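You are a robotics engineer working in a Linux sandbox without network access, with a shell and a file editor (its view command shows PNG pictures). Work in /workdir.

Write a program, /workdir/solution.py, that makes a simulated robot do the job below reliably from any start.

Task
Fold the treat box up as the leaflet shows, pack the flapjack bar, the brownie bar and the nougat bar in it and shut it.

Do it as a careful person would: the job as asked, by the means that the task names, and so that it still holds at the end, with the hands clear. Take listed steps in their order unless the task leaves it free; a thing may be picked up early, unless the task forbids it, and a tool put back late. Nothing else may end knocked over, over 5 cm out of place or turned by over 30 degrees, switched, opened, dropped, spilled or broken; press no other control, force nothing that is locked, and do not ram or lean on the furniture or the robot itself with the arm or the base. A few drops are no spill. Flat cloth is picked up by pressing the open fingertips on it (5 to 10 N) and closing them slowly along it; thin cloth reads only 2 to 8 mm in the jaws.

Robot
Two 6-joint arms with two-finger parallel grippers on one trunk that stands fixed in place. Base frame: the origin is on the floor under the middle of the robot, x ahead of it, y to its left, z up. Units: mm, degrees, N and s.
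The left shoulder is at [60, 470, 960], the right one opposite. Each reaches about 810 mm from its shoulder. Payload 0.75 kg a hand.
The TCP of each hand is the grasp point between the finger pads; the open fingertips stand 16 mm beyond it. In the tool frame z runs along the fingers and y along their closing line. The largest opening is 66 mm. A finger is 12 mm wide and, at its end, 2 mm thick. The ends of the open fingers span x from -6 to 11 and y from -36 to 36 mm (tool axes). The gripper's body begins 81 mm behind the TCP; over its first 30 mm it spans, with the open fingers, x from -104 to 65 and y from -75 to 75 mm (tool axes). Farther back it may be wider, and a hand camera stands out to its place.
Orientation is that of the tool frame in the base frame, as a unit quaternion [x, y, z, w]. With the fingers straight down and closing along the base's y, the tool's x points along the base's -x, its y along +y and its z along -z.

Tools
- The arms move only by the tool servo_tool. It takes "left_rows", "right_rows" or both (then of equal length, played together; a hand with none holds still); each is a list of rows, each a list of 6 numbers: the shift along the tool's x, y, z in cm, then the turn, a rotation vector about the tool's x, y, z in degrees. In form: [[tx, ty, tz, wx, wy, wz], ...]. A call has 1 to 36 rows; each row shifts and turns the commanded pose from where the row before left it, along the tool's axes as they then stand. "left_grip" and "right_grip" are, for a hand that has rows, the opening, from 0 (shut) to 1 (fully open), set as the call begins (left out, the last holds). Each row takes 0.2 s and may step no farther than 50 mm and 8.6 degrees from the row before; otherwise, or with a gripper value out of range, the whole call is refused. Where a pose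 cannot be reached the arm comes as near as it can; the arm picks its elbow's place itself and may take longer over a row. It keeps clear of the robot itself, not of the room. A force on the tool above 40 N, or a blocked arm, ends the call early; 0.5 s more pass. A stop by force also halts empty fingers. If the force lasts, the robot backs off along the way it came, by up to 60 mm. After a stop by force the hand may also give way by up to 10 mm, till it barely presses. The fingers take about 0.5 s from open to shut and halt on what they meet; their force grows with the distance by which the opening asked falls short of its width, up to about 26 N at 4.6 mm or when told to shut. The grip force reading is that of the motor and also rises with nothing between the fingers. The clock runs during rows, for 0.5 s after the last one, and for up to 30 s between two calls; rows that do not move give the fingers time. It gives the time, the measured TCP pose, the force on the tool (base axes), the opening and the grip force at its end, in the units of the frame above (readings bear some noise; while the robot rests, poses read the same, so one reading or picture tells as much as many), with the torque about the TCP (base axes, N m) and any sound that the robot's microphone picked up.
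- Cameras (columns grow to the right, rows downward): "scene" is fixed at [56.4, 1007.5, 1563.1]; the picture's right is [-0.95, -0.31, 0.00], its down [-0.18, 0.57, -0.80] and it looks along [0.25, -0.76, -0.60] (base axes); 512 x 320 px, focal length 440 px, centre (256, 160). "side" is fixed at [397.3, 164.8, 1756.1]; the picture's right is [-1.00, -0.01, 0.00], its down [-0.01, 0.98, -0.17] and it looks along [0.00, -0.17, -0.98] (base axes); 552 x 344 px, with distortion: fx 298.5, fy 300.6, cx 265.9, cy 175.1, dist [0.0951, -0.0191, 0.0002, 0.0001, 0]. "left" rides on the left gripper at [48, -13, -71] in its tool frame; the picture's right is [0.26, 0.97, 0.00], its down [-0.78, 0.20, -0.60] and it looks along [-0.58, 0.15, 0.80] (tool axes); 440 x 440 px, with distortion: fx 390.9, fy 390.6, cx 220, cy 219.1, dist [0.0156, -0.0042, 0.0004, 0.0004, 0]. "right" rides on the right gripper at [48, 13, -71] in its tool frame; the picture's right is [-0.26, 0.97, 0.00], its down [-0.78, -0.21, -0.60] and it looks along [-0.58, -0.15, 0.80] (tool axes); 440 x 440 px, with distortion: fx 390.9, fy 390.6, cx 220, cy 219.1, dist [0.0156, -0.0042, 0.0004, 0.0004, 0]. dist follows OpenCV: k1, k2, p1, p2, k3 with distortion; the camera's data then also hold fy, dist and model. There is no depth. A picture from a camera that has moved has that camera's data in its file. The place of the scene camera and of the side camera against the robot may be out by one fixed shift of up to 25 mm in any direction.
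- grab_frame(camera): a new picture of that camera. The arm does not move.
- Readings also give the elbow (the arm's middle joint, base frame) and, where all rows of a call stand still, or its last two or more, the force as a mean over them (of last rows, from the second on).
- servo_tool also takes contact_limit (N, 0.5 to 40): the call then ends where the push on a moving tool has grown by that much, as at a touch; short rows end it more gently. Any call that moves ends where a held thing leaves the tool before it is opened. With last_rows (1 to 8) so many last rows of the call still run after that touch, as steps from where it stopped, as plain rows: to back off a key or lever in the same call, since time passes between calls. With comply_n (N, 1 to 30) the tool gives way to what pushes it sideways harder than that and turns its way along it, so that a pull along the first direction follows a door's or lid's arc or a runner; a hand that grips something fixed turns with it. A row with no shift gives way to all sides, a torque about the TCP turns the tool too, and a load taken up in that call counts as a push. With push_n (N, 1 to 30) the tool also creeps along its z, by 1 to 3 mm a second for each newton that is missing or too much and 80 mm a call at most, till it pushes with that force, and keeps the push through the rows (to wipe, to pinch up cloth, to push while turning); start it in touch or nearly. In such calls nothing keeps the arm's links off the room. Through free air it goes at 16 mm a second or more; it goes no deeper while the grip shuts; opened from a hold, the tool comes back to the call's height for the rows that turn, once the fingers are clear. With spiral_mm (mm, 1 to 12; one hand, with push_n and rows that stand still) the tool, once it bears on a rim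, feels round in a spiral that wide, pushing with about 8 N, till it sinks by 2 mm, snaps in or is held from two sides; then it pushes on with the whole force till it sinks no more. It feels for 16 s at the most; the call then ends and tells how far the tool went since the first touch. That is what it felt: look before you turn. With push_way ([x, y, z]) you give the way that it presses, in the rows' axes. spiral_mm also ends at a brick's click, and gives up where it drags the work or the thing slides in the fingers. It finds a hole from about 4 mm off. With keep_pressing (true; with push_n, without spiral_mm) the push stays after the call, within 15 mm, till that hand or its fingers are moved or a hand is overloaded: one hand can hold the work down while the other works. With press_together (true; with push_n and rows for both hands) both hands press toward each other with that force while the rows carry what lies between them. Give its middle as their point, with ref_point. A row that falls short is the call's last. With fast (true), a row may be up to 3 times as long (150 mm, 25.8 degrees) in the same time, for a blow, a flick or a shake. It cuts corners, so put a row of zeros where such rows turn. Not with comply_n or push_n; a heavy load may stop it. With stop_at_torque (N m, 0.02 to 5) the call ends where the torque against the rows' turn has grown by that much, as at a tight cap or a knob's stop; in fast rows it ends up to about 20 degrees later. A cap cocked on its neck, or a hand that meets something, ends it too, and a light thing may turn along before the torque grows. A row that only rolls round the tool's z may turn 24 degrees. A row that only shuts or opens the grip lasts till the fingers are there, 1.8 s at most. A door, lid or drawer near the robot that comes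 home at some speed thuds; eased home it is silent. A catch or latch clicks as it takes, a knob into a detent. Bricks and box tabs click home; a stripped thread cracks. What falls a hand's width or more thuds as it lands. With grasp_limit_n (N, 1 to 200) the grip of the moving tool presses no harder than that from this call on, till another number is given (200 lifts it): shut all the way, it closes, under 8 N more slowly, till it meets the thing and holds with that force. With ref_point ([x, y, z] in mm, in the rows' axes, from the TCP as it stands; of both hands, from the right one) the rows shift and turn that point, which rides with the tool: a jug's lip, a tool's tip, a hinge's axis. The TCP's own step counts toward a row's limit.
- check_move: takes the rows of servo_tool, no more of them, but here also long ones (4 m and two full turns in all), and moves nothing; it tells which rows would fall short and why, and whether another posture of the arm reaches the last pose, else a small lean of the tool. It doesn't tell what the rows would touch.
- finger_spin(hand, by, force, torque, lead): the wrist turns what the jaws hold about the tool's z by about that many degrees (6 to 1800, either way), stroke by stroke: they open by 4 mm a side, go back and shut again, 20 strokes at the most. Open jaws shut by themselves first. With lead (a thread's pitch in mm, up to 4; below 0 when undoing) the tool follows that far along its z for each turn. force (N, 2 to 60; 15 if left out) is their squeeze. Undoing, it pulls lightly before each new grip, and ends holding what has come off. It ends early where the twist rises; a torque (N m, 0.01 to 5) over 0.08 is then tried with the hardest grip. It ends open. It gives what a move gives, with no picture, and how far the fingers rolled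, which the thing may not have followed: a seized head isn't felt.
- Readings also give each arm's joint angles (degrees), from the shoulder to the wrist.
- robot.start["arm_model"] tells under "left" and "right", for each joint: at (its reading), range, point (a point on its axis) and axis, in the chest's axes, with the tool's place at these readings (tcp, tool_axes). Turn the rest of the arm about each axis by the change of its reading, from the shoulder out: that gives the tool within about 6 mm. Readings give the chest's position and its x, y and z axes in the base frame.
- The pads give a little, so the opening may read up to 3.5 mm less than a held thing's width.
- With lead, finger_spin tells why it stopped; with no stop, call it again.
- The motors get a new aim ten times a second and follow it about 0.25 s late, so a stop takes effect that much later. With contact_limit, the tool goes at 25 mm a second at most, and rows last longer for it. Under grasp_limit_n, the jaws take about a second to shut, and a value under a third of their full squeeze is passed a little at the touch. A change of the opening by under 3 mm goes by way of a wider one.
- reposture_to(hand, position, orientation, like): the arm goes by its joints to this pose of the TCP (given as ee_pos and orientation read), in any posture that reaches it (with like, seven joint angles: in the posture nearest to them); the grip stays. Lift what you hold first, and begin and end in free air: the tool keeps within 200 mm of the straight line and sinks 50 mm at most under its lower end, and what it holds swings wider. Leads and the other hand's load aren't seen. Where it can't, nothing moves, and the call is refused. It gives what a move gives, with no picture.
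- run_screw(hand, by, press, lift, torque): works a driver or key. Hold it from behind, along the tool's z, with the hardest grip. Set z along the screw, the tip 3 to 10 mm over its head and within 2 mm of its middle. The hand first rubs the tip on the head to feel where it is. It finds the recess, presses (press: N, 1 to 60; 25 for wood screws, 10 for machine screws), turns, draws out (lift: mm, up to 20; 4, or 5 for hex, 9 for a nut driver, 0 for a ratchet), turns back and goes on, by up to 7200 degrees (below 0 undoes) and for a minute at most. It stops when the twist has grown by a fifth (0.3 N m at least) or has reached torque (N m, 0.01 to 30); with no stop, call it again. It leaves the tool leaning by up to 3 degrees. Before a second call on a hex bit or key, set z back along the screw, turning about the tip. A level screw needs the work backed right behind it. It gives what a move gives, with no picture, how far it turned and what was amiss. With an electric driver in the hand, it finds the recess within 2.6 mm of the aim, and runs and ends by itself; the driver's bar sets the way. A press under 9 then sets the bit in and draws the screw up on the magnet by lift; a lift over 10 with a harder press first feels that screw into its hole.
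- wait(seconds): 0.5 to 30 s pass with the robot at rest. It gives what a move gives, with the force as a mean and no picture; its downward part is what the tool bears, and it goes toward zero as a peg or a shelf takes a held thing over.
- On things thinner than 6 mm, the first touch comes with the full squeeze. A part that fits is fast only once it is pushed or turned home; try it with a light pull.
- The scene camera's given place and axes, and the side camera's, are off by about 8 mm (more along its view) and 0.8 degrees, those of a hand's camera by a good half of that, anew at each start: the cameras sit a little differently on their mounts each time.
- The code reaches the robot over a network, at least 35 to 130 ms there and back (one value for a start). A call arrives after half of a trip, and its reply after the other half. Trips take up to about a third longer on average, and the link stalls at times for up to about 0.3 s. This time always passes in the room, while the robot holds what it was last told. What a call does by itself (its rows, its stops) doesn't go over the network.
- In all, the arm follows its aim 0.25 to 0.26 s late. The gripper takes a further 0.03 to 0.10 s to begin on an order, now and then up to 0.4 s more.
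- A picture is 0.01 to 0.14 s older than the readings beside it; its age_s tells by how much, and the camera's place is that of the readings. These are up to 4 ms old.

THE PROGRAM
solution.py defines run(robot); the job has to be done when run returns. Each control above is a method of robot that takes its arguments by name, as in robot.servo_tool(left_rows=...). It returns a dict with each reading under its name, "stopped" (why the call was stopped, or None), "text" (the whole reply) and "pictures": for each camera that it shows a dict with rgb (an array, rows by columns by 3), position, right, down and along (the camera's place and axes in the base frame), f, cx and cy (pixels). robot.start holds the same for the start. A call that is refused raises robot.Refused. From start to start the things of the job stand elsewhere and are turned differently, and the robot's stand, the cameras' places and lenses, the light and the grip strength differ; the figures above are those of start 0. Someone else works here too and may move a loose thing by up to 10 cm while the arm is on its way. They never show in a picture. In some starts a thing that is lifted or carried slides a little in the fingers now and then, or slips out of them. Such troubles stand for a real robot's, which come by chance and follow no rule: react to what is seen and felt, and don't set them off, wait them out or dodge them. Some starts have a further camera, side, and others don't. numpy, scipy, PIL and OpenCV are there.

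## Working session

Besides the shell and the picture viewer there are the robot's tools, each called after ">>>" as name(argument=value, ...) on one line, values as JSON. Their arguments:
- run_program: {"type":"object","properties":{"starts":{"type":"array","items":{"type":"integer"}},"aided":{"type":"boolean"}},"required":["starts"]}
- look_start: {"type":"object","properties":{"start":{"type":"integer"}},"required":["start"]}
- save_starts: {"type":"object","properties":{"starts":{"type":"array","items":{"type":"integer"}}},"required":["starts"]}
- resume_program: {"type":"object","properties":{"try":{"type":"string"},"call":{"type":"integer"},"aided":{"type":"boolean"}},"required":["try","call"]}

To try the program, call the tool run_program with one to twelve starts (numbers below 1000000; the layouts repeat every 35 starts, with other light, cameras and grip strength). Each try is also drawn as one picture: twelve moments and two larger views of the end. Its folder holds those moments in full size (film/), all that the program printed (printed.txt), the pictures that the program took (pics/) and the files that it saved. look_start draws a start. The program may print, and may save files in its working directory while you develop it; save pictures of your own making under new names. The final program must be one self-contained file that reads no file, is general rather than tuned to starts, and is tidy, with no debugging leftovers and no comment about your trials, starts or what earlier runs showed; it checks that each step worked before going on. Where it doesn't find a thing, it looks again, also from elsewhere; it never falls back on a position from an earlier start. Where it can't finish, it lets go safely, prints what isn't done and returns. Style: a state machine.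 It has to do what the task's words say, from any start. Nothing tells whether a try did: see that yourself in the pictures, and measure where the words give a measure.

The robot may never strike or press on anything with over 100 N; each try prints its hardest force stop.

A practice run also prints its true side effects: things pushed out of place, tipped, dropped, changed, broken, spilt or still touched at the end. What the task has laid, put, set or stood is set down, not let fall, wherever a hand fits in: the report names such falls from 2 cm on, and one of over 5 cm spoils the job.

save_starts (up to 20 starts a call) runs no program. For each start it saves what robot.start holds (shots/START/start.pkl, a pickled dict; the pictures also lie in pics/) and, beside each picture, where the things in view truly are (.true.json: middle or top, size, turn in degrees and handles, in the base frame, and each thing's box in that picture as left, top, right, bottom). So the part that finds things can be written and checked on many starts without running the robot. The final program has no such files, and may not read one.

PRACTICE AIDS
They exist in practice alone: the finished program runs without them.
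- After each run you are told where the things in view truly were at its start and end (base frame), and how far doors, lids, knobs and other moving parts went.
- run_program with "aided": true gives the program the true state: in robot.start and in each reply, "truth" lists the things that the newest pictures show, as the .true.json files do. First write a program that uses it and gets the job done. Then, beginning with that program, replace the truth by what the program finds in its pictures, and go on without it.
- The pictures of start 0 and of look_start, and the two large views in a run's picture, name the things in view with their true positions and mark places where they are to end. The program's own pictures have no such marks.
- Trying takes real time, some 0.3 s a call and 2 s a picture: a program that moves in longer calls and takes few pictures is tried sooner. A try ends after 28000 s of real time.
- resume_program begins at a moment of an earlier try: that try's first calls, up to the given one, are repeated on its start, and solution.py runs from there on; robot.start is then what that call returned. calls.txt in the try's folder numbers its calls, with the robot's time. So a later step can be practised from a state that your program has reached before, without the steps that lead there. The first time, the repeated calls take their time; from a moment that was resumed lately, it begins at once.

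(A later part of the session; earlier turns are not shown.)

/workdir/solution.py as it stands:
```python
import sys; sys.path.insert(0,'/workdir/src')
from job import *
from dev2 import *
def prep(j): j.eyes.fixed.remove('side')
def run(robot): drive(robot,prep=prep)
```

```bash
cd /workdir && ls && wc -l src/*.py && cat build.py && cat go.sh
```

```text
build.py
c.sh
e.py
e1.py
e2.py
e3.py
e4.py
e5.py
e6.py
e7.py
e8.py
e9.py
ed.py
f.sh
fake.py
geo_avg.py
go.sh
mont.py
mosaic.py
o.sh
pics
runs
sheet.py
shots
solution.py
src
start0
sum.py
t1.py
t10.py
t11.py
t12.py
t13.py
t14.py
t15.py
t16.py
t17.py
t18.py
t19.py
t2.py
t20.py
t21.py
t3.py
t30.py
t31.py
t32.py
t33.py
t34.py
t35.py
t36.py
t37.py
t38.py
t4.py
t40.py
t41.py
t42.py
t43.py
t44.py
t45.py
t46.py
t47.py
t48.py
t49.py
t5.py
t50.py
t51.py
t52.py
t53.py
t54.py
t55.py
t56.py
t57.py
t6.py
t7.py
t8.py
t9.py
tmp
vz.py
   177 src/bars.py
   101 src/boxmodel.py
    34 src/dev0.py
    64 src/dev1.py
   109 src/dev2.py
   102 src/ears.py
   193 src/edges.py
   195 src/eyes.py
   147 src/fold.py
   114 src/front.py
   333 src/job.py
   121 src/kin.py
   117 src/lid.py
   172 src/motion.py
   156 src/picture.py
   187 src/rig.py
    86 src/worktop.py
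  2408 total
import re,ast,sys,builtins
MODS='kin motion boxmodel rig picture edges eyes fold ears front lid bars worktop job'.split()
DOC=open('src/doc.txt').read()
parts=[]
for m in MODS:
    t=open('src/%s.py'%m).read()
    t=re.sub(r'^from \w+ import \*\n+','',t)
    parts.append(t.strip('\n')+'\n')
src=DOC+'\n'+'\n\n'.join(parts)
src=re.sub(r"    def expect\(self, arm\):\n(        .*\n)+\n",'',src).replace('self.expect(arm)','arm.learn()').replace('rig.expect(arm)','arm.learn()')
lines=src.split('\n'); drop=set()
for n in ast.walk(ast.parse(src)):
    if isinstance(n,ast.Expr) and '.note(' in ast.unparse(n) or \
       isinstance(n,ast.Assign) and getattr(n.targets[0],'attr','') in ('report','squeeze'):
        drop|=set(range(n.lineno-1,n.end_lineno))
    if isinstance(n,ast.FunctionDef) and n.name in ('anchor_now','lean_now'):
        drop|=set(range(n.lineno-1,n.end_lineno+1))
src='\n'.join(l for i,l in enumerate(lines) if i not in drop)
src=re.sub(r'(\n# -{20,}.*\n(?:#.*\n)*)\n+(def|class) ',r'\1\n\2 ',src)
tree=ast.parse(src)
assert not re.search(r'note\(|report|truth|open\(',src),re.search(r'.*(note\(|report|truth|open\().*',src)
defs=[n.name for n in ast.walk(tree) if isinstance(n,(ast.FunctionDef,ast.ClassDef))]+[t.id for n in tree.body if isinstance(n,ast.Assign) for t in n.targets if isinstance(t,ast.Name)]+[a.asname or a.name for n in tree.body if isinstance(n,(ast.Import,ast.ImportFrom)) for a in n.names]
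defs+=[n.attr for n in ast.walk(tree) if isinstance(n,ast.Attribute) and isinstance(n.ctx,ast.Store)]
used={n.id for n in ast.walk(tree) if isinstance(n,ast.Name) and isinstance(n.ctx,ast.Load)}|{n.attr for n in ast.walk(tree) if isinstance(n,ast.Attribute) and isinstance(n.ctx,ast.Load)}|{n.value for n in ast.walk(tree) if isinstance(n,ast.Constant) and isinstance(n.value,str)}
print('unused:',sorted(set(defs)-used-{'__init__'}))
for f in ast.walk(tree):
    if isinstance(f,ast.FunctionDef):
        st={n.id for n in ast.walk(f) if isinstance(n,ast.Name) and isinstance(n.ctx,ast.Store)}|{a.arg for a in f.args.args}
        ld={n.id for n in ast.walk(f) if isinstance(n,ast.Name) and isinstance(n.ctx,ast.Load)}
        if st-ld-{'_','self'}: print('unused in',f.name,st-ld-{'_','self'})
top=[n.name for n in tree.body if isinstance(n,(ast.FunctionDef,ast.ClassDef))]+[t.id for n in tree.body if isinstance(n,ast.Assign) for t in n.targets if isinstance(t,ast.Name)]
print('twice:',{n for n in top if top.count(n)>1})
out=sys.argv[1] if len(sys.argv)>1 else 'solution.py'
open(out,'w').write(src); print(out,len(src.split('\n')),'lines, longest',max(map(len,src.split('\n'))))
import symtable
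tab=symtable.symtable(src,'s','exec'); known={s.get_name() for s in tab.get_symbols() if s.is_assigned() or s.is_imported() or s.is_namespace()}|set(dir(builtins))
def walk(t):
    for s in t.get_symbols():
        if s.is_global() and s.is_referenced() and s.get_name() not in known: print('UNDEFINED',s.get_name(),'in',t.get_name())
    for c in t.get_children(): walk(c)
walk(tab)
#!/bin/bash
# go.sh "drive-args"
cat > /workdir/solution.py <<F
import sys; sys.path.insert(0,'/workdir/src')
from job import *
from dev2 import *
$2
def run(robot): drive(robot,$1)
F
```

```bash
cd /workdir && cat src/lid.py
```

```text
from front import *

# ---------------------------------------------------------------- the back wall and the lid
# Stages of a sweep: the back wall's angle, the lid's angle, mm along the lid to the fingertip, the hand's lean.

SWEEP = [(46, 3, 138, -60), (55, 6, 135, -60), (60, 9, 95, -60), (68, 14, 55, -55), (85, 25, 55, -45),
         (90, 45, 55, -40), (90, 60, 55, -38)]
IN_TRAY = [(0, -10), (-20, -10), (0, -25)]
TUCK_SPOT = 31.0            # mm down the flap to the fingertip that pushes it in


def on_lid(wall, bend, along, flap=0.0, down=0.0):
    """Distance inward from the back crease, and height, of a point on the outer face of the lid or its flap."""
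    turns = np.radians(np.cumsum([wall, bend, flap, -90]))
    lengths = np.array([48.1, along, down, CARD / 2])
    return np.array([-lengths @ np.cos(turns), lengths @ np.sin(turns) - CARD / 2])


def sweep_stages(box, gap):
    """From behind the lid that leans back, along its outer face. A lid that leans forward is met right at its crease."""
    wall, bend = box.angles['back wall'], box.angles['lid']
    if wall + bend > 80:
        return [(*(on_lid(wall, bend, 45) - [40, 0]), -60, 50)] + [
            (*on_lid(*angles, 45), np.interp(sum(angles), (128, 150), (-60, -38)), 50) for angles in np.linspace((wall, bend), (90, 60), 6)]
    return [(*(on_lid(wall, bend, 163) + [inward, -24]), -60, gap) for inward in (-45, 0)] + [
        (*on_lid(*stage[:3]), stage[3], gap) for stage in SWEEP if stage[0] + stage[1] > wall + bend]


def lift_lid(rig, box, top=78.0):
    """Lift the lid by its flap, so that it stays off the table."""
    arm, hinge = rig.left, box.hinge('back wall')
    flap = box.hinge('lid flap') @ frame(R=rot_y(box.angles['lid flap'] - 90))
    turns = [hinge @ frame(R=rot_y(a)) @ inverse(hinge) for a in np.linspace(0, top - box.angles['back wall'], 10)]
    ways = []
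    for side, tilt, lag in product((1, -1), (0, 15, -15, 30, -30), (1.2, 2.0, 2.8)):
        crease = Crease(arm, flap, 0, 0, side, (tilt, tilt))
        ways.append(((tilt / 40) ** 2 + lag, [turn @ crease.pose(0, -lag * i, 0, 14) for i, turn in enumerate(turns)]))
    poses, hold = choose_pair(rig, box, arm, ways, IN_TRAY, NOTHING)
    hold_down(rig, rig.right, hold, (0, 0, -20))
    rig.travel(arm, poses[0] @ frame([0, 0, -35]), 36)
    rig.move(arm, poses[0], step=10)
    rig.move(arm, gap=0, still=3)
    rig.note('flap held', arm)
    if rig.work(arm, *poses, step=15):
        rig.wait(SET_TIME)
        rig.note('raised', arm)
        rig.work(arm, *poses[:4:-1], step=15)
    rig.move(arm, gap=FULL_GAP, still=2)
    rig.move(arm, arm.goal @ frame([0, 0, -50]))
    let_go(rig, rig.right)
    rig.note('back released', arm)


def raise_back(rig, box):
    arm = rig.left
    poses = easiest_run(rig, arm, box.hinge('back wall'), sweep_stages(box, 0)[:-2])
    hold_down(rig, rig.right, choose_pair(rig, box, arm, [(0, poses)], IN_TRAY, NOTHING)[1], (0, 0, -20))
    rig.travel(arm, poses[0], 0)
    if rig.move(arm, *poses, step=10):
        rig.wait(SET_TIME)
        rig.note('back up', arm)
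    rig.move(arm, *poses[:2:-1], poses[0], step=15)
    let_go(rig, rig.right)
    rig.note('back left', arm)


def press_home(rig, arm, force):
    """Bear on the lid for a while. Tells whether the fingertips are down at the height of the walls."""
    if rig.move(arm, force=(0, 0, -force), still=2):
        rig.wait(SET_TIME)
    rig.note('pressed %.1f' % (apply(arm.pose, TIP + [0, np.sign(arm.pose[2, 1]) * arm.gap / 2, 0])[2] - TABLE), arm)
    return apply(arm.pose, TIP + [0, np.sign(arm.pose[2, 1]) * arm.gap / 2, 0])[2] < TABLE + 56


def shut_lid(rig, box):
    """The left hand, astride the lid's crease, brings the lid down while the right hand tucks its flap in.

    Tells whether the lid went home.
    """
    left, right = rig.arms
    flap = min(box.angles['lid flap'], 60)
    path = [(60, angle) for angle in np.linspace(flap, 108, 5)] + [(66, 108), (72, 108), (77, 108), (81, 108)]
    astride = [(37.5, 48 + 37.5 * np.tan(np.radians(90 - bend)), -38, 50) for bend, _ in path + [(90, 0)]]
    poses = easiest_run(rig, left, box.hinge('back wall'), sweep_stages(box, FULL_GAP) + astride)
    sweep, astride = poses[:-len(astride)], poses[-len(astride):]
    spots = [on_lid(90, bend - 2, 163, angle, np.interp(bend, (66, 81), (TUCK_SPOT, 26)) - 3 * (angle == flap)) * [-1, 1]
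             + [172 + 4 * (angle - flap) / (108 - flap), 2] for bend, angle in [(50, flap)] + path]
    tuck = bear_on_front(rig, box, [(8, 58), (-22, 75), (-22, spots[0][1])] + spots)
    rig.travel(left, sweep[0], sweep_stages(box, FULL_GAP)[0][-1])
    going = rig.move(left, *sweep, step=10) and rig.work(left, astride[0], gap=50, force=(0, 0, -4), step=3)
    rig.note('astride', left)
    rig.move(right)
    rig.move(right, *tuck[:4], step=10)
    for A, B, (_, angle) in zip(astride, tuck[4:], path):
        push = box.hinge('front wall')[:3, 0] * (angle - flap) / 9
        going = going and left.lack < 16 and right.lack < 9 and rig.play({
            arm: [(blend(arm.goal, T, s), force) for s in (0.25, 0.5, 0.75, 1)] for arm, T, force in ((left, A, left.force), (right, B, push))})
        rig.note('tuck %.0f' % left.lack, right)
    going = going and left.lack < 16 and right.lack < 9
    rig.move(right, lifted(tuck[1], max(right.goal[2, 3] - tuck[1][2, 3], 0)), step=6)
    rig.note('right out', left)
    home = going and rig.move(left, astride[-1], step=2, force=(0, 0, -15), still=2) and press_home(rig, left, 25)
    rig.move(left, gap=56)
    rig.move(left, left.goal, left.goal @ frame([0, 0, -25]), frame([0, 50, 50]) @ left.goal, step=12)
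    rig.move(right, lifted(right.goal, 40))
    rig.note('lid released', left)
    return home


def press_lid(rig, box):
    """Press down a lid whose flap is in. Tells whether it went home."""
    arm = rig.right
    above, down = easiest_run(rig, arm, box.hinge('front wall'), [(60, height, -25, 0) for height in (95, 46)])
    rig.travel(arm, above, 0)
    home = rig.move(arm, down, step=5) and press_home(rig, arm, 10)
    let_go(rig, arm)
    return home
```

```bash
cd /workdir && cat src/job.py src/bars.py
```

```text
from worktop import *

# ---------------------------------------------------------------- the job

ANY_ANGLE = range(-12, 125, 4)
LOW_ANGLE = range(-12, 77, 4)   # what one stroke can make of a low panel
SIDES = ('right side', 'left side')
WINGS = ('right lid wing', 'left lid wing')
EARS = ('left back ear', 'right back ear', 'left front ear', 'right front ear')
NEAR_STAND = 290.0          # at a crease nearer than this, the robot's stand may be in the hand's way
FRONT_AND_SIDES = [dict.fromkeys(FRONT, (0, 25, 55, 90))] + [{name: range(55, 101, 5)} for name in SIDES]
BACK = {'back wall': range(0, 91, 6), 'lid': (0,)}
LID = {**BACK, 'lid': range(0, 91, 10)}
# After none, one, ... full strokes: the angle that will do, and the angle that the next stroke goes to.
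SIDE_STROKES = ((88, 146), (85, 150), (62, 150))    # farther on, the ears bend back on the table
WING_STROKES = ((91, 158), (89, 162), (87, 166), (85, 170))
FLAP_STROKES = ((56, 106), (54, 110), (50, 114))


class GiveUp(Exception):
    """A step has been tried too often."""


class Job:
    """The state machine. Each state checks what is done, does one piece of work and names the next state."""

    STATES = ('survey', 'find_bars', 'clear_table', 'fold_sides', 'fold_ears', 'square_sides',
              'close_front', 'press_front', 'fold_lid_edges', 'fold_back', 'pack_bars', 'shut_box', 'check_box', 'done')

    def __init__(self, robot):
        self.box, self.bars = Box(), the_bars()
        self.rig = Rig(robot, self.box, self.bars)
        self.eyes, self.worktop = Eyes(self.rig), None
        self.state, self.interrupted = 'survey', None
        self.tries, self.full_strokes = Counter(), Counter()
        self.lid_home = False
        self.loose = []     # groups of creases that have been worked since the last look

    def run(self):
        while self.state != 'done':
            self.rig.note(('state', self))
            try:
                self.state = getattr(self, self.state)()
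            except (Trouble, self.rig.robot.Refused) as trouble:
                print('In %s: %s.' % (self.state, trouble))
                self.rig.note('TROUBLE %s' % trouble)
                self.state, self.interrupted = 'recover', self.interrupted or self.state
            except GiveUp as reason:
                undone = self.STATES[self.STATES.index(self.interrupted or self.state):-1]
                print('Giving up on %s. Not done: %s.' % (reason, ', '.join(undone).replace('_', ' ')))
                self.rig.note('GIVEUP %s' % reason)
                self.state = 'done'
        self.rig.withdraw()

    # ---- shared by the states

    def attempt(self, what, most):
        self.tries[what] += 1
        if self.tries[what] > most:
            raise GiveUp(what)

    def look(self, arm, along, across=0.0):
        """Find the box anew, from over a spot on it and farther out. Gives the hand's picture.

        Where a view leaves doubt, it looks from elsewhere and searches wider.
        """
        box, best, most, view = self.box, None, 0.55, None
        for hand, distance, spans in ((arm, 370, (48, 48, 9)), (self.rig.other(arm), 440, (132, 132, 30)), (arm, 480, (132, 132, 30))):
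            pictures = [self.eyes.look_at(hand, apply(box.pose, [across, along, 0]), distance + box.height_of('lid', 297) / 2, -across / 220),
                        *self.eyes.from_aside()]
            seen = track_box(pictures, box, self.loose, spans)
            shown, due = agreement(pictures, seen)
            self.rig.note(('look', self, hand, pictures, seen, shown, due))
            if shown / due > most:
                best, most, view = seen, shown / due, pictures[0]
            if most > 0.78:
                break
            along, across = 40, 0
        if best is None:
            raise Trouble('the box is not seen where it was')
        box.place, box.angles, self.loose = best.place, best.angles, []
        return view

    def misplaced(self, within=22.0):
        """Tells whether the box had strayed from its place; if so it is slid back."""
        lack = self.worktop.place - self.box.place
        if np.hypot(*lack[:2]) < within and abs(wrap(lack[2])) < within / 3:
            return False
        self.attempt('sliding the box to its place', 25)
        drag_box(self.rig, self.box, self.worktop.place)
        self.look(self.rig.left, 40)
        return True

    def stroke(self, name, top, spots):
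        """One stroke at a crease that lies on the table, and a look at what it did. Tells whether it ran to its end."""
        hinge, angle = self.box.hinge(name), self.box.angles[name]
        crease = choose_crease(self.rig, hinge, panel_length(name), spots, 15 if angle < SLIDING else 30, (0, 25, 50),
                               as_balls(self.box.raised_points()))
        self.rig.note('== %s %s %s %s %s' % (name, crease.arm.name, crease.along, crease.side, crease.tilts))
        self.rig.park(self.rig.other(crease.arm))
        whole = fold_stroke(self.rig, crease, angle, top)
        self.look(crease.arm, 0.9 * PANELS[name].hinge[1, 3], 0.7 * PANELS[name].hinge[0, 3])
        return whole

    def fold_on(self, name, strokes, spots):
        """Tells whether a panel was short of its least angle; if so it gets a stroke, to the top where it is steep enough.

        A low panel's angle is hard to see: one that stays low is taken as flat, which suits any low angle.
        """
        angle, (least, top) = self.box.angles[name], strokes[min(self.full_strokes[name], len(strokes) - 1)]
        if angle > least - 2 * max(self.tries[name] - 7, 0):
            return False
        if not self.misplaced(10 if self.box.hinge(name)[0, 3] < NEAR_STAND else 22):
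            self.attempt(name, 12)
            if angle < (22 if self.tries[name] > 2 else 0):
                self.box.angles[name] = 0.0
            ears = [{ear: range(-48, 9, 8)} for ear in carried_by(name)[1:]]
            self.loose = [{name: LOW_ANGLE}] if angle < SLIDING else [{name: ANY_ANGLE}] + ears + [{name: ANY_ANGLE}] * bool(ears)
            if self.stroke(name, top, spots) and angle >= SLIDING:
                self.full_strokes[name] += 1
        return True

    def misjudged(self, pair):
        """Look from between them at two panels that seemed to stand. Tells whether one of them is far short of that."""
        self.tries[pair] += 1
        if self.tries[pair] > 2:
            return False
        seeming = self.box.angles
        self.loose = [{name: ANY_ANGLE} for name in pair]
        self.look(self.rig.left, PANELS[pair[0]].hinge[1, 3])
        short = {name: self.box.angles[name] for name in pair if self.box.angles[name] < min(seeming[name], 92) - 10}
        self.box.angles = {**seeming, **short}
        return bool(short)

    def locate(self, bar):
        """Find a bar anew: with the fixed cameras, else from the right hand."""
        if not bar.find_in(self.eyes.from_afar()):
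            targets = [] if bar.place is None else [bar.place[:2]]
            if not any(bar.find_in([self.eyes.look_at(self.rig.right, np.r_[target, TABLE], 430)])
                       for target in targets + [(400, -170), (560, -150), self.box.place[:2]]):
                raise Trouble('the %s is not to be seen' % bar.name)
        self.rig.note(('bar', bar, 'located'))

    def move_bar(self, bar, ends, slants):
        self.attempt('moving the ' + bar.name, 12)
        self.rig.park(self.rig.left)
        poses = hover_over(self.rig, self.eyes, bar, ends, slants)
        if poses is None or not carry_bar(self.rig, self.eyes, bar, poses):
            self.rig.park(self.rig.right)
            self.locate(bar)
        self.rig.note(('bar', bar, 'moved'))

    def set_aside(self, bars):
        """Move one of some bars to a free place within easy reach. One that cannot be gripped is drawn nearer."""
        bar, places = self.worktop.clearing_move(bars)
        for place in places:
            ends = grips_at(self.rig, bar, place)
            if plan_carry(self.rig, bar, ends, SLANTED if self.tries['moving the ' + bar.name] % 3 < 2 else SQUARE):
                return self.move_bar(bar, ends, SLANTED)
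        self.attempt('moving the ' + bar.name, 12)
        self.rig.park(self.rig.left)
        draw_nearer(self.rig, bar)
        self.rig.park(self.rig.right)
        return self.locate(bar)

    def check_tray(self):
        """See where in the box the bars lie."""
        view = self.look(self.rig.right, 30)
        for bar in self.bars:
            if bar.floor and not bar.fit_to(view, self.box):
                self.rig.park(*self.rig.arms)
                self.locate(bar)
            bar.floor and self.rig.note(('bar', bar, 'moved'))

    def is_packed(self, bar):
        x, y, _ = apply(inverse(self.box.pose), bar.points).T
        return abs(x).max() < 84 and -60 < y.min() and y.max() < 82

    # ---- the states

    def recover(self):
        self.attempt('the job after many troubles', 14)
        self.rig.withdraw()
        if self.worktop:
            self.look(self.rig.left, 40)
        state, self.interrupted = self.interrupted, None
        return state

    def survey(self):
        """Find the flat blank, and by it learn how the arms and the cameras truly stand."""
        self.attempt('finding the blank', 4)
        self.rig.park(*self.rig.arms)
        if not self.eyes.find_blank(self.box, self.tries['finding the blank'] % 2 == 0):
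            raise Trouble('the blank is not to be seen')
        self.eyes.find_leaflet(self.eyes.place_fixed_cameras(self.box))
        if not self.eyes.calibrate(self.box):
            raise Trouble('the views of the blank disagree')
        self.rig.note(('calibrated',))
        return 'find_bars'

    def find_bars(self):
        """Find the bars, the table's edges and what else lies near."""
        pictures = self.eyes.place_fixed_cameras(self.box)
        for bar in self.bars:
            self.locate(bar)
        self.eyes.find_leaflet(pictures)
        views = self.eyes.overview([(380, 500), (330, min(bar.place[1] for bar in self.bars))])
        self.worktop = Worktop(self.rig, pictures + views)
        self.rig.note(('worktop', self, pictures, views))
        return 'clear_table'

    def clear_table(self):
        """Get the bars out of the blank's way, and slide it to where both hands reach it."""
        in_the_way = [bar for bar in self.bars if self.worktop.room_beside_blank(bar.points).min()
                      < IN_THE_WAY - 5 * min(self.tries['moving the ' + bar.name], 1.5)]
        if in_the_way:
            self.set_aside(in_the_way)
        return 'clear_table' if in_the_way or self.misplaced() else 'fold_sides'

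    def fold_sides(self):
        busy = any(self.fold_on(name, SIDE_STROKES, (0, 60, -60)) for name in SIDES)
        return 'fold_sides' if busy or self.misjudged(SIDES) else 'fold_ears'

    def fold_ears(self):
        for name in EARS:
            if self.box.angles[name] < 72:
                if not self.misplaced():
                    self.attempt(name, 4)
                    side = PANELS[name].parent
                    self.loose = [{name: range(-72, 125, 4)}, {side: self.box.angles[side] + np.arange(-15, 6, 5)}]
                    self.rig.park(*self.rig.arms)
                    fold_ear(self.rig, self.box, name, 151 + 6 * ('back' in name) + 6 * (self.tries[name] > 1))
                    self.look(*((self.rig.left, 30) if 'back' in name else (self.rig.right, -30)))
                return 'fold_ears'
        return 'square_sides'

    def square_sides(self):
        """Folding the ears lets the sides sag outward: push them upright again."""
        for name in SIDES:
            what = 'squaring the ' + name
            if self.box.angles[name] < 84 - 3 * self.tries[what]:
                if not self.misplaced():
                    self.attempt(what, 4)
                    self.loose = [{name: ANY_ANGLE}] + [{ear: range(60, 111, 10)} for ear in carried_by(name)[1:]]
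                    self.stroke(name, 85 + 10 * self.tries[what], (0, 30, -30))
                return 'square_sides'
        return 'close_front'

    def close_front(self):
        """Roll the front wall over the ears till its tabs click."""
        bend = sum(self.box.angles[name] for name in FRONT)
        if self.box.angles['front wall'] > 78 and (bend > 245 or self.rig.clicks >= 2):
            return 'press_front'
        if self.misplaced(15):
            return 'close_front'
        self.attempt('the front wall', 12)
        self.loose = FRONT_AND_SIDES
        self.rig.park(self.rig.right)
        roll_front(self.rig, self.box, bool(self.box.height_of('inner wall', -187) < 9 + 7 * (self.tries['the front wall'] % 3 == 1)))
        self.look(self.rig.right, -40)
        return 'close_front'

    def press_front(self):
        """Press the tabs right home. A wall that stays up through three presses holds, heard or not."""
        self.attempt('pressing the front wall', 6)
        bear_on_front(self.rig, self.box)
        let_go(self.rig, self.rig.right)
        if self.rig.clicks < 2 and self.tries['pressing the front wall'] < 4:
            self.loose = FRONT_AND_SIDES
            self.look(self.rig.right, -40)
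            return 'close_front'
        self.box.angles.update(dict.fromkeys(FRONT + SIDES + EARS, 89.0))
        self.worktop.place[1] -= 45
        return 'fold_lid_edges'

    def fold_lid_edges(self):
        """The wings have to slip in by themselves; the flap is left short, so that its spring holds the lid shut."""
        edges = (('right lid wing', WING_STROKES, (0, 30)), ('left lid wing', WING_STROKES, (0,)), ('lid flap', FLAP_STROKES, (0, 50, -50)))
        return 'fold_lid_edges' if any(self.fold_on(*edge) for edge in edges) or self.misjudged(WINGS) else 'fold_back'

    def fold_back(self):
        """Stand the back wall up. It springs back to a lean that leaves the tray open."""
        if self.tries['raising the back wall'] and self.box.height_of('lid', 297) > 110:
            return 'pack_bars'
        if self.box.height_of('lid', 297) > 60:
            self.attempt('raising the back wall', 5)
            self.loose = [BACK]
            raise_back(self.rig, self.box)
        elif self.misplaced(15):
            return 'fold_back'
        else:
            self.attempt('lifting the lid', 5)
            self.loose = [BACK]
            self.rig.park(self.rig.left)
            lift_lid(self.rig, self.box)
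        self.rig.park(self.rig.left)
        self.look(self.rig.right, 90)
        return 'fold_back'

    def pack_bars(self):
        for bar in self.bars:
            if not self.is_packed(bar):
                slot = np.r_[apply(self.box.pose, [bar.slot, 8, 0])[:2], self.box.place[2] + 90]
                ends = grips_at(self.rig, bar, slot, CARD, [(-bar.slot / 10, 0)])
                if plan_carry(self.rig, bar, ends, SQUARE):
                    self.move_bar(bar, ends, SQUARE)
                else:
                    self.set_aside([bar])
                self.check_tray()
                return 'pack_bars'
        return 'shut_box'

    def shut_box(self):
        """The lid is shut when the fingers have pressed it home and it is then seen to stay down."""
        down = self.box.height_of('lid', 297) < 90 and self.box.angles['lid'] > 60
        if down and self.lid_home:
            return 'check_box'
        self.attempt('shutting the lid', 6)
        self.loose = [LID]
        self.lid_home = (press_lid if down else shut_lid)(self.rig, self.box)
        self.rig.park(self.rig.left)
        self.look(self.rig.right, 30)
        return 'shut_box'

    def check_box(self):
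        """No ear, wing or flap may stick out of the shut box."""
        if card_outside(self.look(self.rig.left, 0), self.box) > 5:
            raise GiveUp('a panel that sticks out of the shut box')
        return 'done'


def run(robot):
    Job(robot).run()
from lid import *

# ---------------------------------------------------------------- the bars

GENTLE = 4.0                # N of grip that leave no dent
HOVER = frame([45, 0, -90])  # from a grip to where the hand's camera sees the bar between the fingers
CLOSE = frame([0, 0, -38])
SQUARE = [(0, 0), (8, 0), (-8, 0)]      # slants of a grip: its tilt, and its share of the skew that the open jaws allow
SLANTED = list(product((0, 8, -8, 11, -11, 15, -15), (0, 0.5, -0.5, 1, -1)))
MOST_RISE = 9.5             # mm by which one fingertip may be higher than the other on a bar


class Bar:
    """A bar in its wrapper, with x along it. Its slot is its place in the box, its floor what it lies on."""

    def __init__(self, name, colour, size, slot):
        self.name, self.colour, self.slot, self.place, self.floor = name, colour, slot, None, 0.0
        self.length, self.width, self.height = size
        self.corners = np.array(list(product((-0.5, 0.5), (-0.5, 0.5), (0, 1)))) * size
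        self.top = grid_points(np.linspace(-0.5, 0.5, 7), (-0.5, 0, 0.5)) * size + [0, 0, self.height]
        face = grid_points(np.linspace(-0.48, 0.48, 8), np.linspace(-0.46, 0.46, 4)) * size
        around = grid_points(np.linspace(-0.5, 0.5, 10), np.linspace(-0.5, 0.5, 6)) * np.add(size, 22)
        around = around[(abs(around[:, 0]) > self.length / 2) | (abs(around[:, 1]) > self.width / 2)]
        self.shape = np.r_[face, face + [0, 0, self.height]], np.r_[around, around + [0, 0, self.height]]

    @property
    def points(self):
        return apply(on_table(self.place, self.floor), self.top)

    def fills(self, gap):
        return -13 < gap - self.width < 5

    def find_in(self, pictures, near=(480, -20, 0), spans=(260, 440, 90)):
        """Look for the wrapper's colour. Tells whether it was found."""
        place, match = search(pictures, self.colour, self.shape, near, spans, (20, 20, 22.5))
        self.report = match
        if match > 0.45:
            self.place = place
        return match > 0.45

    def fit_to(self, picture, box):
        """Find the exact place, at which the bar covers most of its colour in a near picture. Tells whether it fits."""
        vote, known, frames = picture.vote(self.colour), self.place, panel_frames(box.pose, box.angles)
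        vote[(vote < 0) & picture.area_of(np.concatenate([apply(frames[name], PANELS[name].outline) for name in FRONT]))] = -0.1

        def covered(place):
            return vote[picture.area_of(apply(on_table(place, self.floor), self.corners))]

        def merit(place):
            return covered(place).sum() - 2 * np.linalg.norm((place - known)[:2])

        self.find_in([picture], known, (120, 120, 90))
        place = max((climb(merit, guess) for guess in (known, self.place)), key=merit)
        votes = covered(place)
        fits = votes.sum() > max(0.75 * np.abs(votes).sum(), 700 * picture.scale_at(self.points.mean(0)) ** 2)
        self.report = (float(votes.sum() / (1 + np.abs(votes).sum())), int(votes.sum() // 100))
        self.place = place if fits else known
        return fits

    def grip(self, place, floor, flip, lean, tilt, skew):
        """The tool pose that holds the bar at a place, leaning along it and tilted across it."""
        R = rot_z(place[2] + skew) @ rot_x(tilt) @ leaning(flip, lean, 0)
        spot = apply(on_table(place, floor), [0, 0, 6 - abs(tilt) * self.width / 220]) + 6 * R[:, 2] * [1, 1, 0]
        return tip_pose(spot, R, 0, self.width)


def the_bars():
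    return [Bar('flapjack bar', 'orange', (115, 42, 20), -57), Bar('nougat bar', 'blue', (105, 36, 19), 60),
            Bar('brownie bar', 'purple', (90, 48, 21), 3)]


def grips_at(rig, bar, place, floor=0.0, slants=SQUARE):
    """The grips (cost, lean, pose) that the right hand can take of a bar at a place."""
    arm, card, grips = rig.right, rig.box.raised_points(), []
    for flip, lean, (tilt, skew) in product((0, 180), (0, 15, -15, 28, -28, 40, -40, 50, -50), slants):
        if bar.width * np.sin(np.radians(abs(tilt))) > MOST_RISE:
            continue
        T = bar.grip(place, floor, flip, lean, tilt, skew * (FULL_GAP + 4 - bar.width))
        cost = rig.strain(arm, [T, lifted(T, 50), T @ HOVER], as_balls(card)) + (lean / 70) ** 2 + (tilt * bar.width / 450) ** 2 + 1.6 * abs(skew)
        if cost < np.inf:
            cramped = max(2 - finger_room(T, bar.width + 8, np.r_[card, rig.things(bar)]), 0)
            grips.append((cost + (cramped / 4) ** 2, lean, T))
    return grips


def carrying_way(rig, bar, A, B, turn, pull):
    """Poses that take a bar from one grip to another, low and level, on a way that bends toward the shoulder."""
    a, b = A[:3, 3], B[:3, 3]
    bend = pull * unit((rig.right.shoulder - (a + b) / 2) * [1, 1, 0])
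    shares = np.linspace(0, 1, int(max(np.linalg.norm(b - a) / 22 + pull / 15, abs(turn) / 6)) + 3)
    way = [frame(a + s * (b - a) + 4 * s * (1 - s) * bend, rot_z(s * turn) @ blend(A, frame(R=rot_z(-turn)) @ B, s)[:3, :3])
           for s in shares]
    others, held = np.r_[rig.box.raised_points(), rig.things(bar)], apply(inverse(A), bar.points)
    tops = [others[cdist(others[:, :2], apply(T, held)[:, :2]).min(1) < 22, 2].max(initial=TABLE + 12) for T in way]
    return [lifted(T, top - TABLE + 11) for T, top in zip(way, maximum_filter1d(tops, 3))] if max(tops) < TABLE + 75 else None


def plan_carry(rig, bar, ends, slants):
    """The easiest run of poses from a grip of the bar where it lies to one of some grips, or None."""
    arm, best, least = rig.right, None, np.inf
    pairs = [(first + last + gap_between(arm.goal, A)[1] / 600, A, B)
             for first, lean, A in grips_at(rig, bar, bar.place, bar.floor, slants) for last, same, B in ends if lean == same]
    for cost, A, B in sorted(pairs, key=lambda pair: pair[0])[:12]:
        turn = wrap(np.degrees(np.arctan2(B[1, 1], B[0, 1]) - np.arctan2(A[1, 1], A[0, 1])))
        for by, pull in product((turn, turn - 360 * np.sign(turn)), (0, 70, 140)):
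            effort = cost + abs(by) / 500 + pull / 500
            way = effort < least and carrying_way(rig, bar, A, B, by, pull)
            effort += rig.strain(arm, way, as_balls(rig.box.raised_points())) / 2 if way else np.inf
            if effort < least:
                best, least = [A, *way, B], effort
    return best


def draw_nearer(rig, bar):
    """Lay the fingertips lightly on a bar that is too far off to be gripped, and draw it toward the shoulder."""
    arm, ways = rig.right, []
    others = cKDTree(np.r_[rig.things(bar), apply(rig.box.pose, PANEL_POINTS['base'])][:, :2])
    for swing, lean, way, far in product((0, 20, -20), (35, 45, 52), (0, 25, -25, 50, -50), (80, 55, 30)):
        T = tip_pose(bar.points.mean(0), leaning(bearing(arm, bar.place) + swing, lean, 0), 0, 20)
        pull = rot_z(bearing(arm, bar.place) + way) @ (-far, 0, 0)
        if min(others.query((bar.points + share * pull)[:, :2])[0].min() for share in (0.5, 1)) > 14:
            ways.append((abs(swing) / 100 - far * np.cos(np.radians(way)) / 50, [T @ frame([0, 0, -30]), T, frame(pull) @ T]))
    above, on, drawn = rig.easiest(arm, ways, as_balls(rig.box.raised_points()))
    rig.travel(arm, above, 20)
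    rig.settle(arm)
    rig.move(arm, on, step=5)
    rig.move(arm, force=(0, 0, -GENTLE))
    rig.note(('bar', bar, 'touched'), arm)
    rig.move(arm, drawn, step=8, force=arm.force)
    rig.note(('bar', bar, 'drawn'), arm)
    let_go(rig, arm)


def hover_over(rig, eyes, bar, ends, slants):
    """Come down over a bar, looking again till it lies where it was last seen. Gives the poses that carry it, or None."""
    arm, steady = rig.right, False
    for offset in [HOVER] + 5 * [CLOSE]:
        poses, last_seen = plan_carry(rig, bar, ends, slants), bar.place
        if poses is None:
            raise Trouble('the right hand finds no way to carry the ' + bar.name)
        if offset is HOVER or gap_between(arm.goal, poses[0])[1] > 25:
            rig.travel(arm, poses[0] @ HOVER, FULL_GAP)
        elif steady:
            return poses
        rig.move(arm, poses[0] @ offset)
        if not bar.fit_to(eyes.from_hand(arm), rig.box):
            rig.note(('bar', bar, 'unseen'))
            break
        rig.note(('bar', bar, 'aim'))
        steady = offset is CLOSE and np.hypot(*(bar.place - last_seen)[:2]) < 8
    return None


def carry_bar(rig, eyes, bar, poses):
    """Pick a bar up and lay it down. Tells whether it stayed in the jaws and was then seen in its new place."""
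    arm, (grip, *way, end) = rig.right, poses
    skewed = abs(grip[:3, 1] @ on_table(bar.place)[:3, 0]) > 0.1
    rig.move(arm, grip @ frame([0, 0, -30]), gap=FULL_GAP if skewed else bar.width + 14)
    rig.settle(arm)
    held = rig.move(arm, grip, step=8) and rig.move(arm, gap=0, grasp_limit_n=GENTLE, still=7)
    rig.note(('bar', bar, 'gripped'), arm)
    for poses, step in ((way[:1], 10), (way[1:], 30)):
        held = held and bar.fills(arm.gap) and rig.move(arm, *poses, step=step)
        arm.trim = np.zeros(3)
        rig.note(('bar', bar, 'carried'), arm)
    if bar.fills(arm.gap):
        if held:
            rig.settle(arm)
        rig.move(arm, lifted(end, 1.5) if held else lifted(arm.goal, grip[2, 3] - arm.goal[2, 3]), step=8)
    laid = arm.goal @ inverse(grip) @ on_table(bar.place)
    bar.place = np.r_[laid[:2, 3], np.degrees(np.arctan2(laid[1, 0], laid[0, 0]))]
    bar.floor = CARD * (inset(apply(rig.box.pose, PANELS['base'].outline), bar.place) > 0)
    rig.note(('bar', bar, 'down'), arm)
    rig.move(arm, gap=bar.width + 7, grasp_limit_n=200, still=2)
    rig.move(arm, arm.goal @ frame([0, 0, -20]), arm.goal @ frame([0, 0, -65]), step=10)
    rig.move(arm, arm.goal @ frame([0, 0, 65]) @ HOVER, gap=FULL_GAP)
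    return bar.fit_to(eyes.from_hand(arm), rig.box) and held
```

```bash
cd /workdir && ls runs | grep 084 && grep -n "lid flap\|state\|GIVEUP\|flap held\|raised\|back released" runs/084_start120/out.txt | tail -80 | cut -c1-260
```

```text
084_start108
084_start111
084_start116
084_start117
084_start118
084_start119
084_start120
084_start121
084_start122
084_start97
333:764 == lid flap left 0 -1 (0, 0) [409, 27] 0 LW=97 RW=94 flap=1
346:808 flap held e [ 2.9 -2.1  0.5] g 0.0/26 F [-2  1  3] [410, 20] 0 lid=-0 flap=26
347:810 raised e [ 1.6 -0.7  1.6] g 0.0/26 F [-6  9 -1] [410, 21] 0 B=0 lid=-0
348:814 back released e [0.  2.  1.9] g 66.0/0 F [ 0  0 -4] [410, 20] 0 B=-0
353:835 flap held e [ 2.7 -0.8  0. ] g 0.0/26 F [-3  1  3] [412, 22] 0 lid=-0 flap=21
354:837 raised e [ 0.3 -1.   1.1] g 0.0/25 F [-6 11  0] [412, 22] 0 B=0 lid=-0
355:841 back released e [ 0.2 -0.9  1. ] g 66.0/0 F [ 0  0 -5] [412, 22] 0 B=0
358:852 flap held e [ 3.9 -0.7 -0.4] g 0.0/26 F [-3  0  4] [412, 23] 0 lid=-0 flap=20
359:854 raised e [ 0.5 -0.9  0.2] g 0.0/26 F [-6 11 -2] [412, 23] 1 B=0 lid=-0
360:858 back released e [ 1.6 -0.6  1.2] g 66.0/0 F [ 1  0 -4] [412, 23] 0 B=0
363:868 flap held e [ 2.5 -1.7  0.2] g 0.0/26 F [-3  0  3] [413, 24] 1 lid=-0 flap=20
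364:870 raised e [ 0.5 -1.3  0.8] g 0.0/26 F [-7 12 -1] [413, 24] 1 B=0 lid=-0
365:874 back released e [-0.7 -0.5  1. ] g 65.8/0 F [ 0  2 -3] [413, 24] 1 B=0
368:885 flap held e [ 1.9 -1.2 -0.6] g 0.0/26 F [-4  1  3] [413, 25] 1 lid=-0 flap=20
369:887 raised e [ 0.8 -1.1  1.6] g 0.0/26 F [-6 11  0] [413, 25] 1 B=0 lid=-0
370:891 back released e [-0.4  0.1  1.9] g 66.0/0 F [-1  0 -4] [412, 24] 1 B=-0
373:896 GIVEUP lifting the lid [412, 24] 1 B=-0
```

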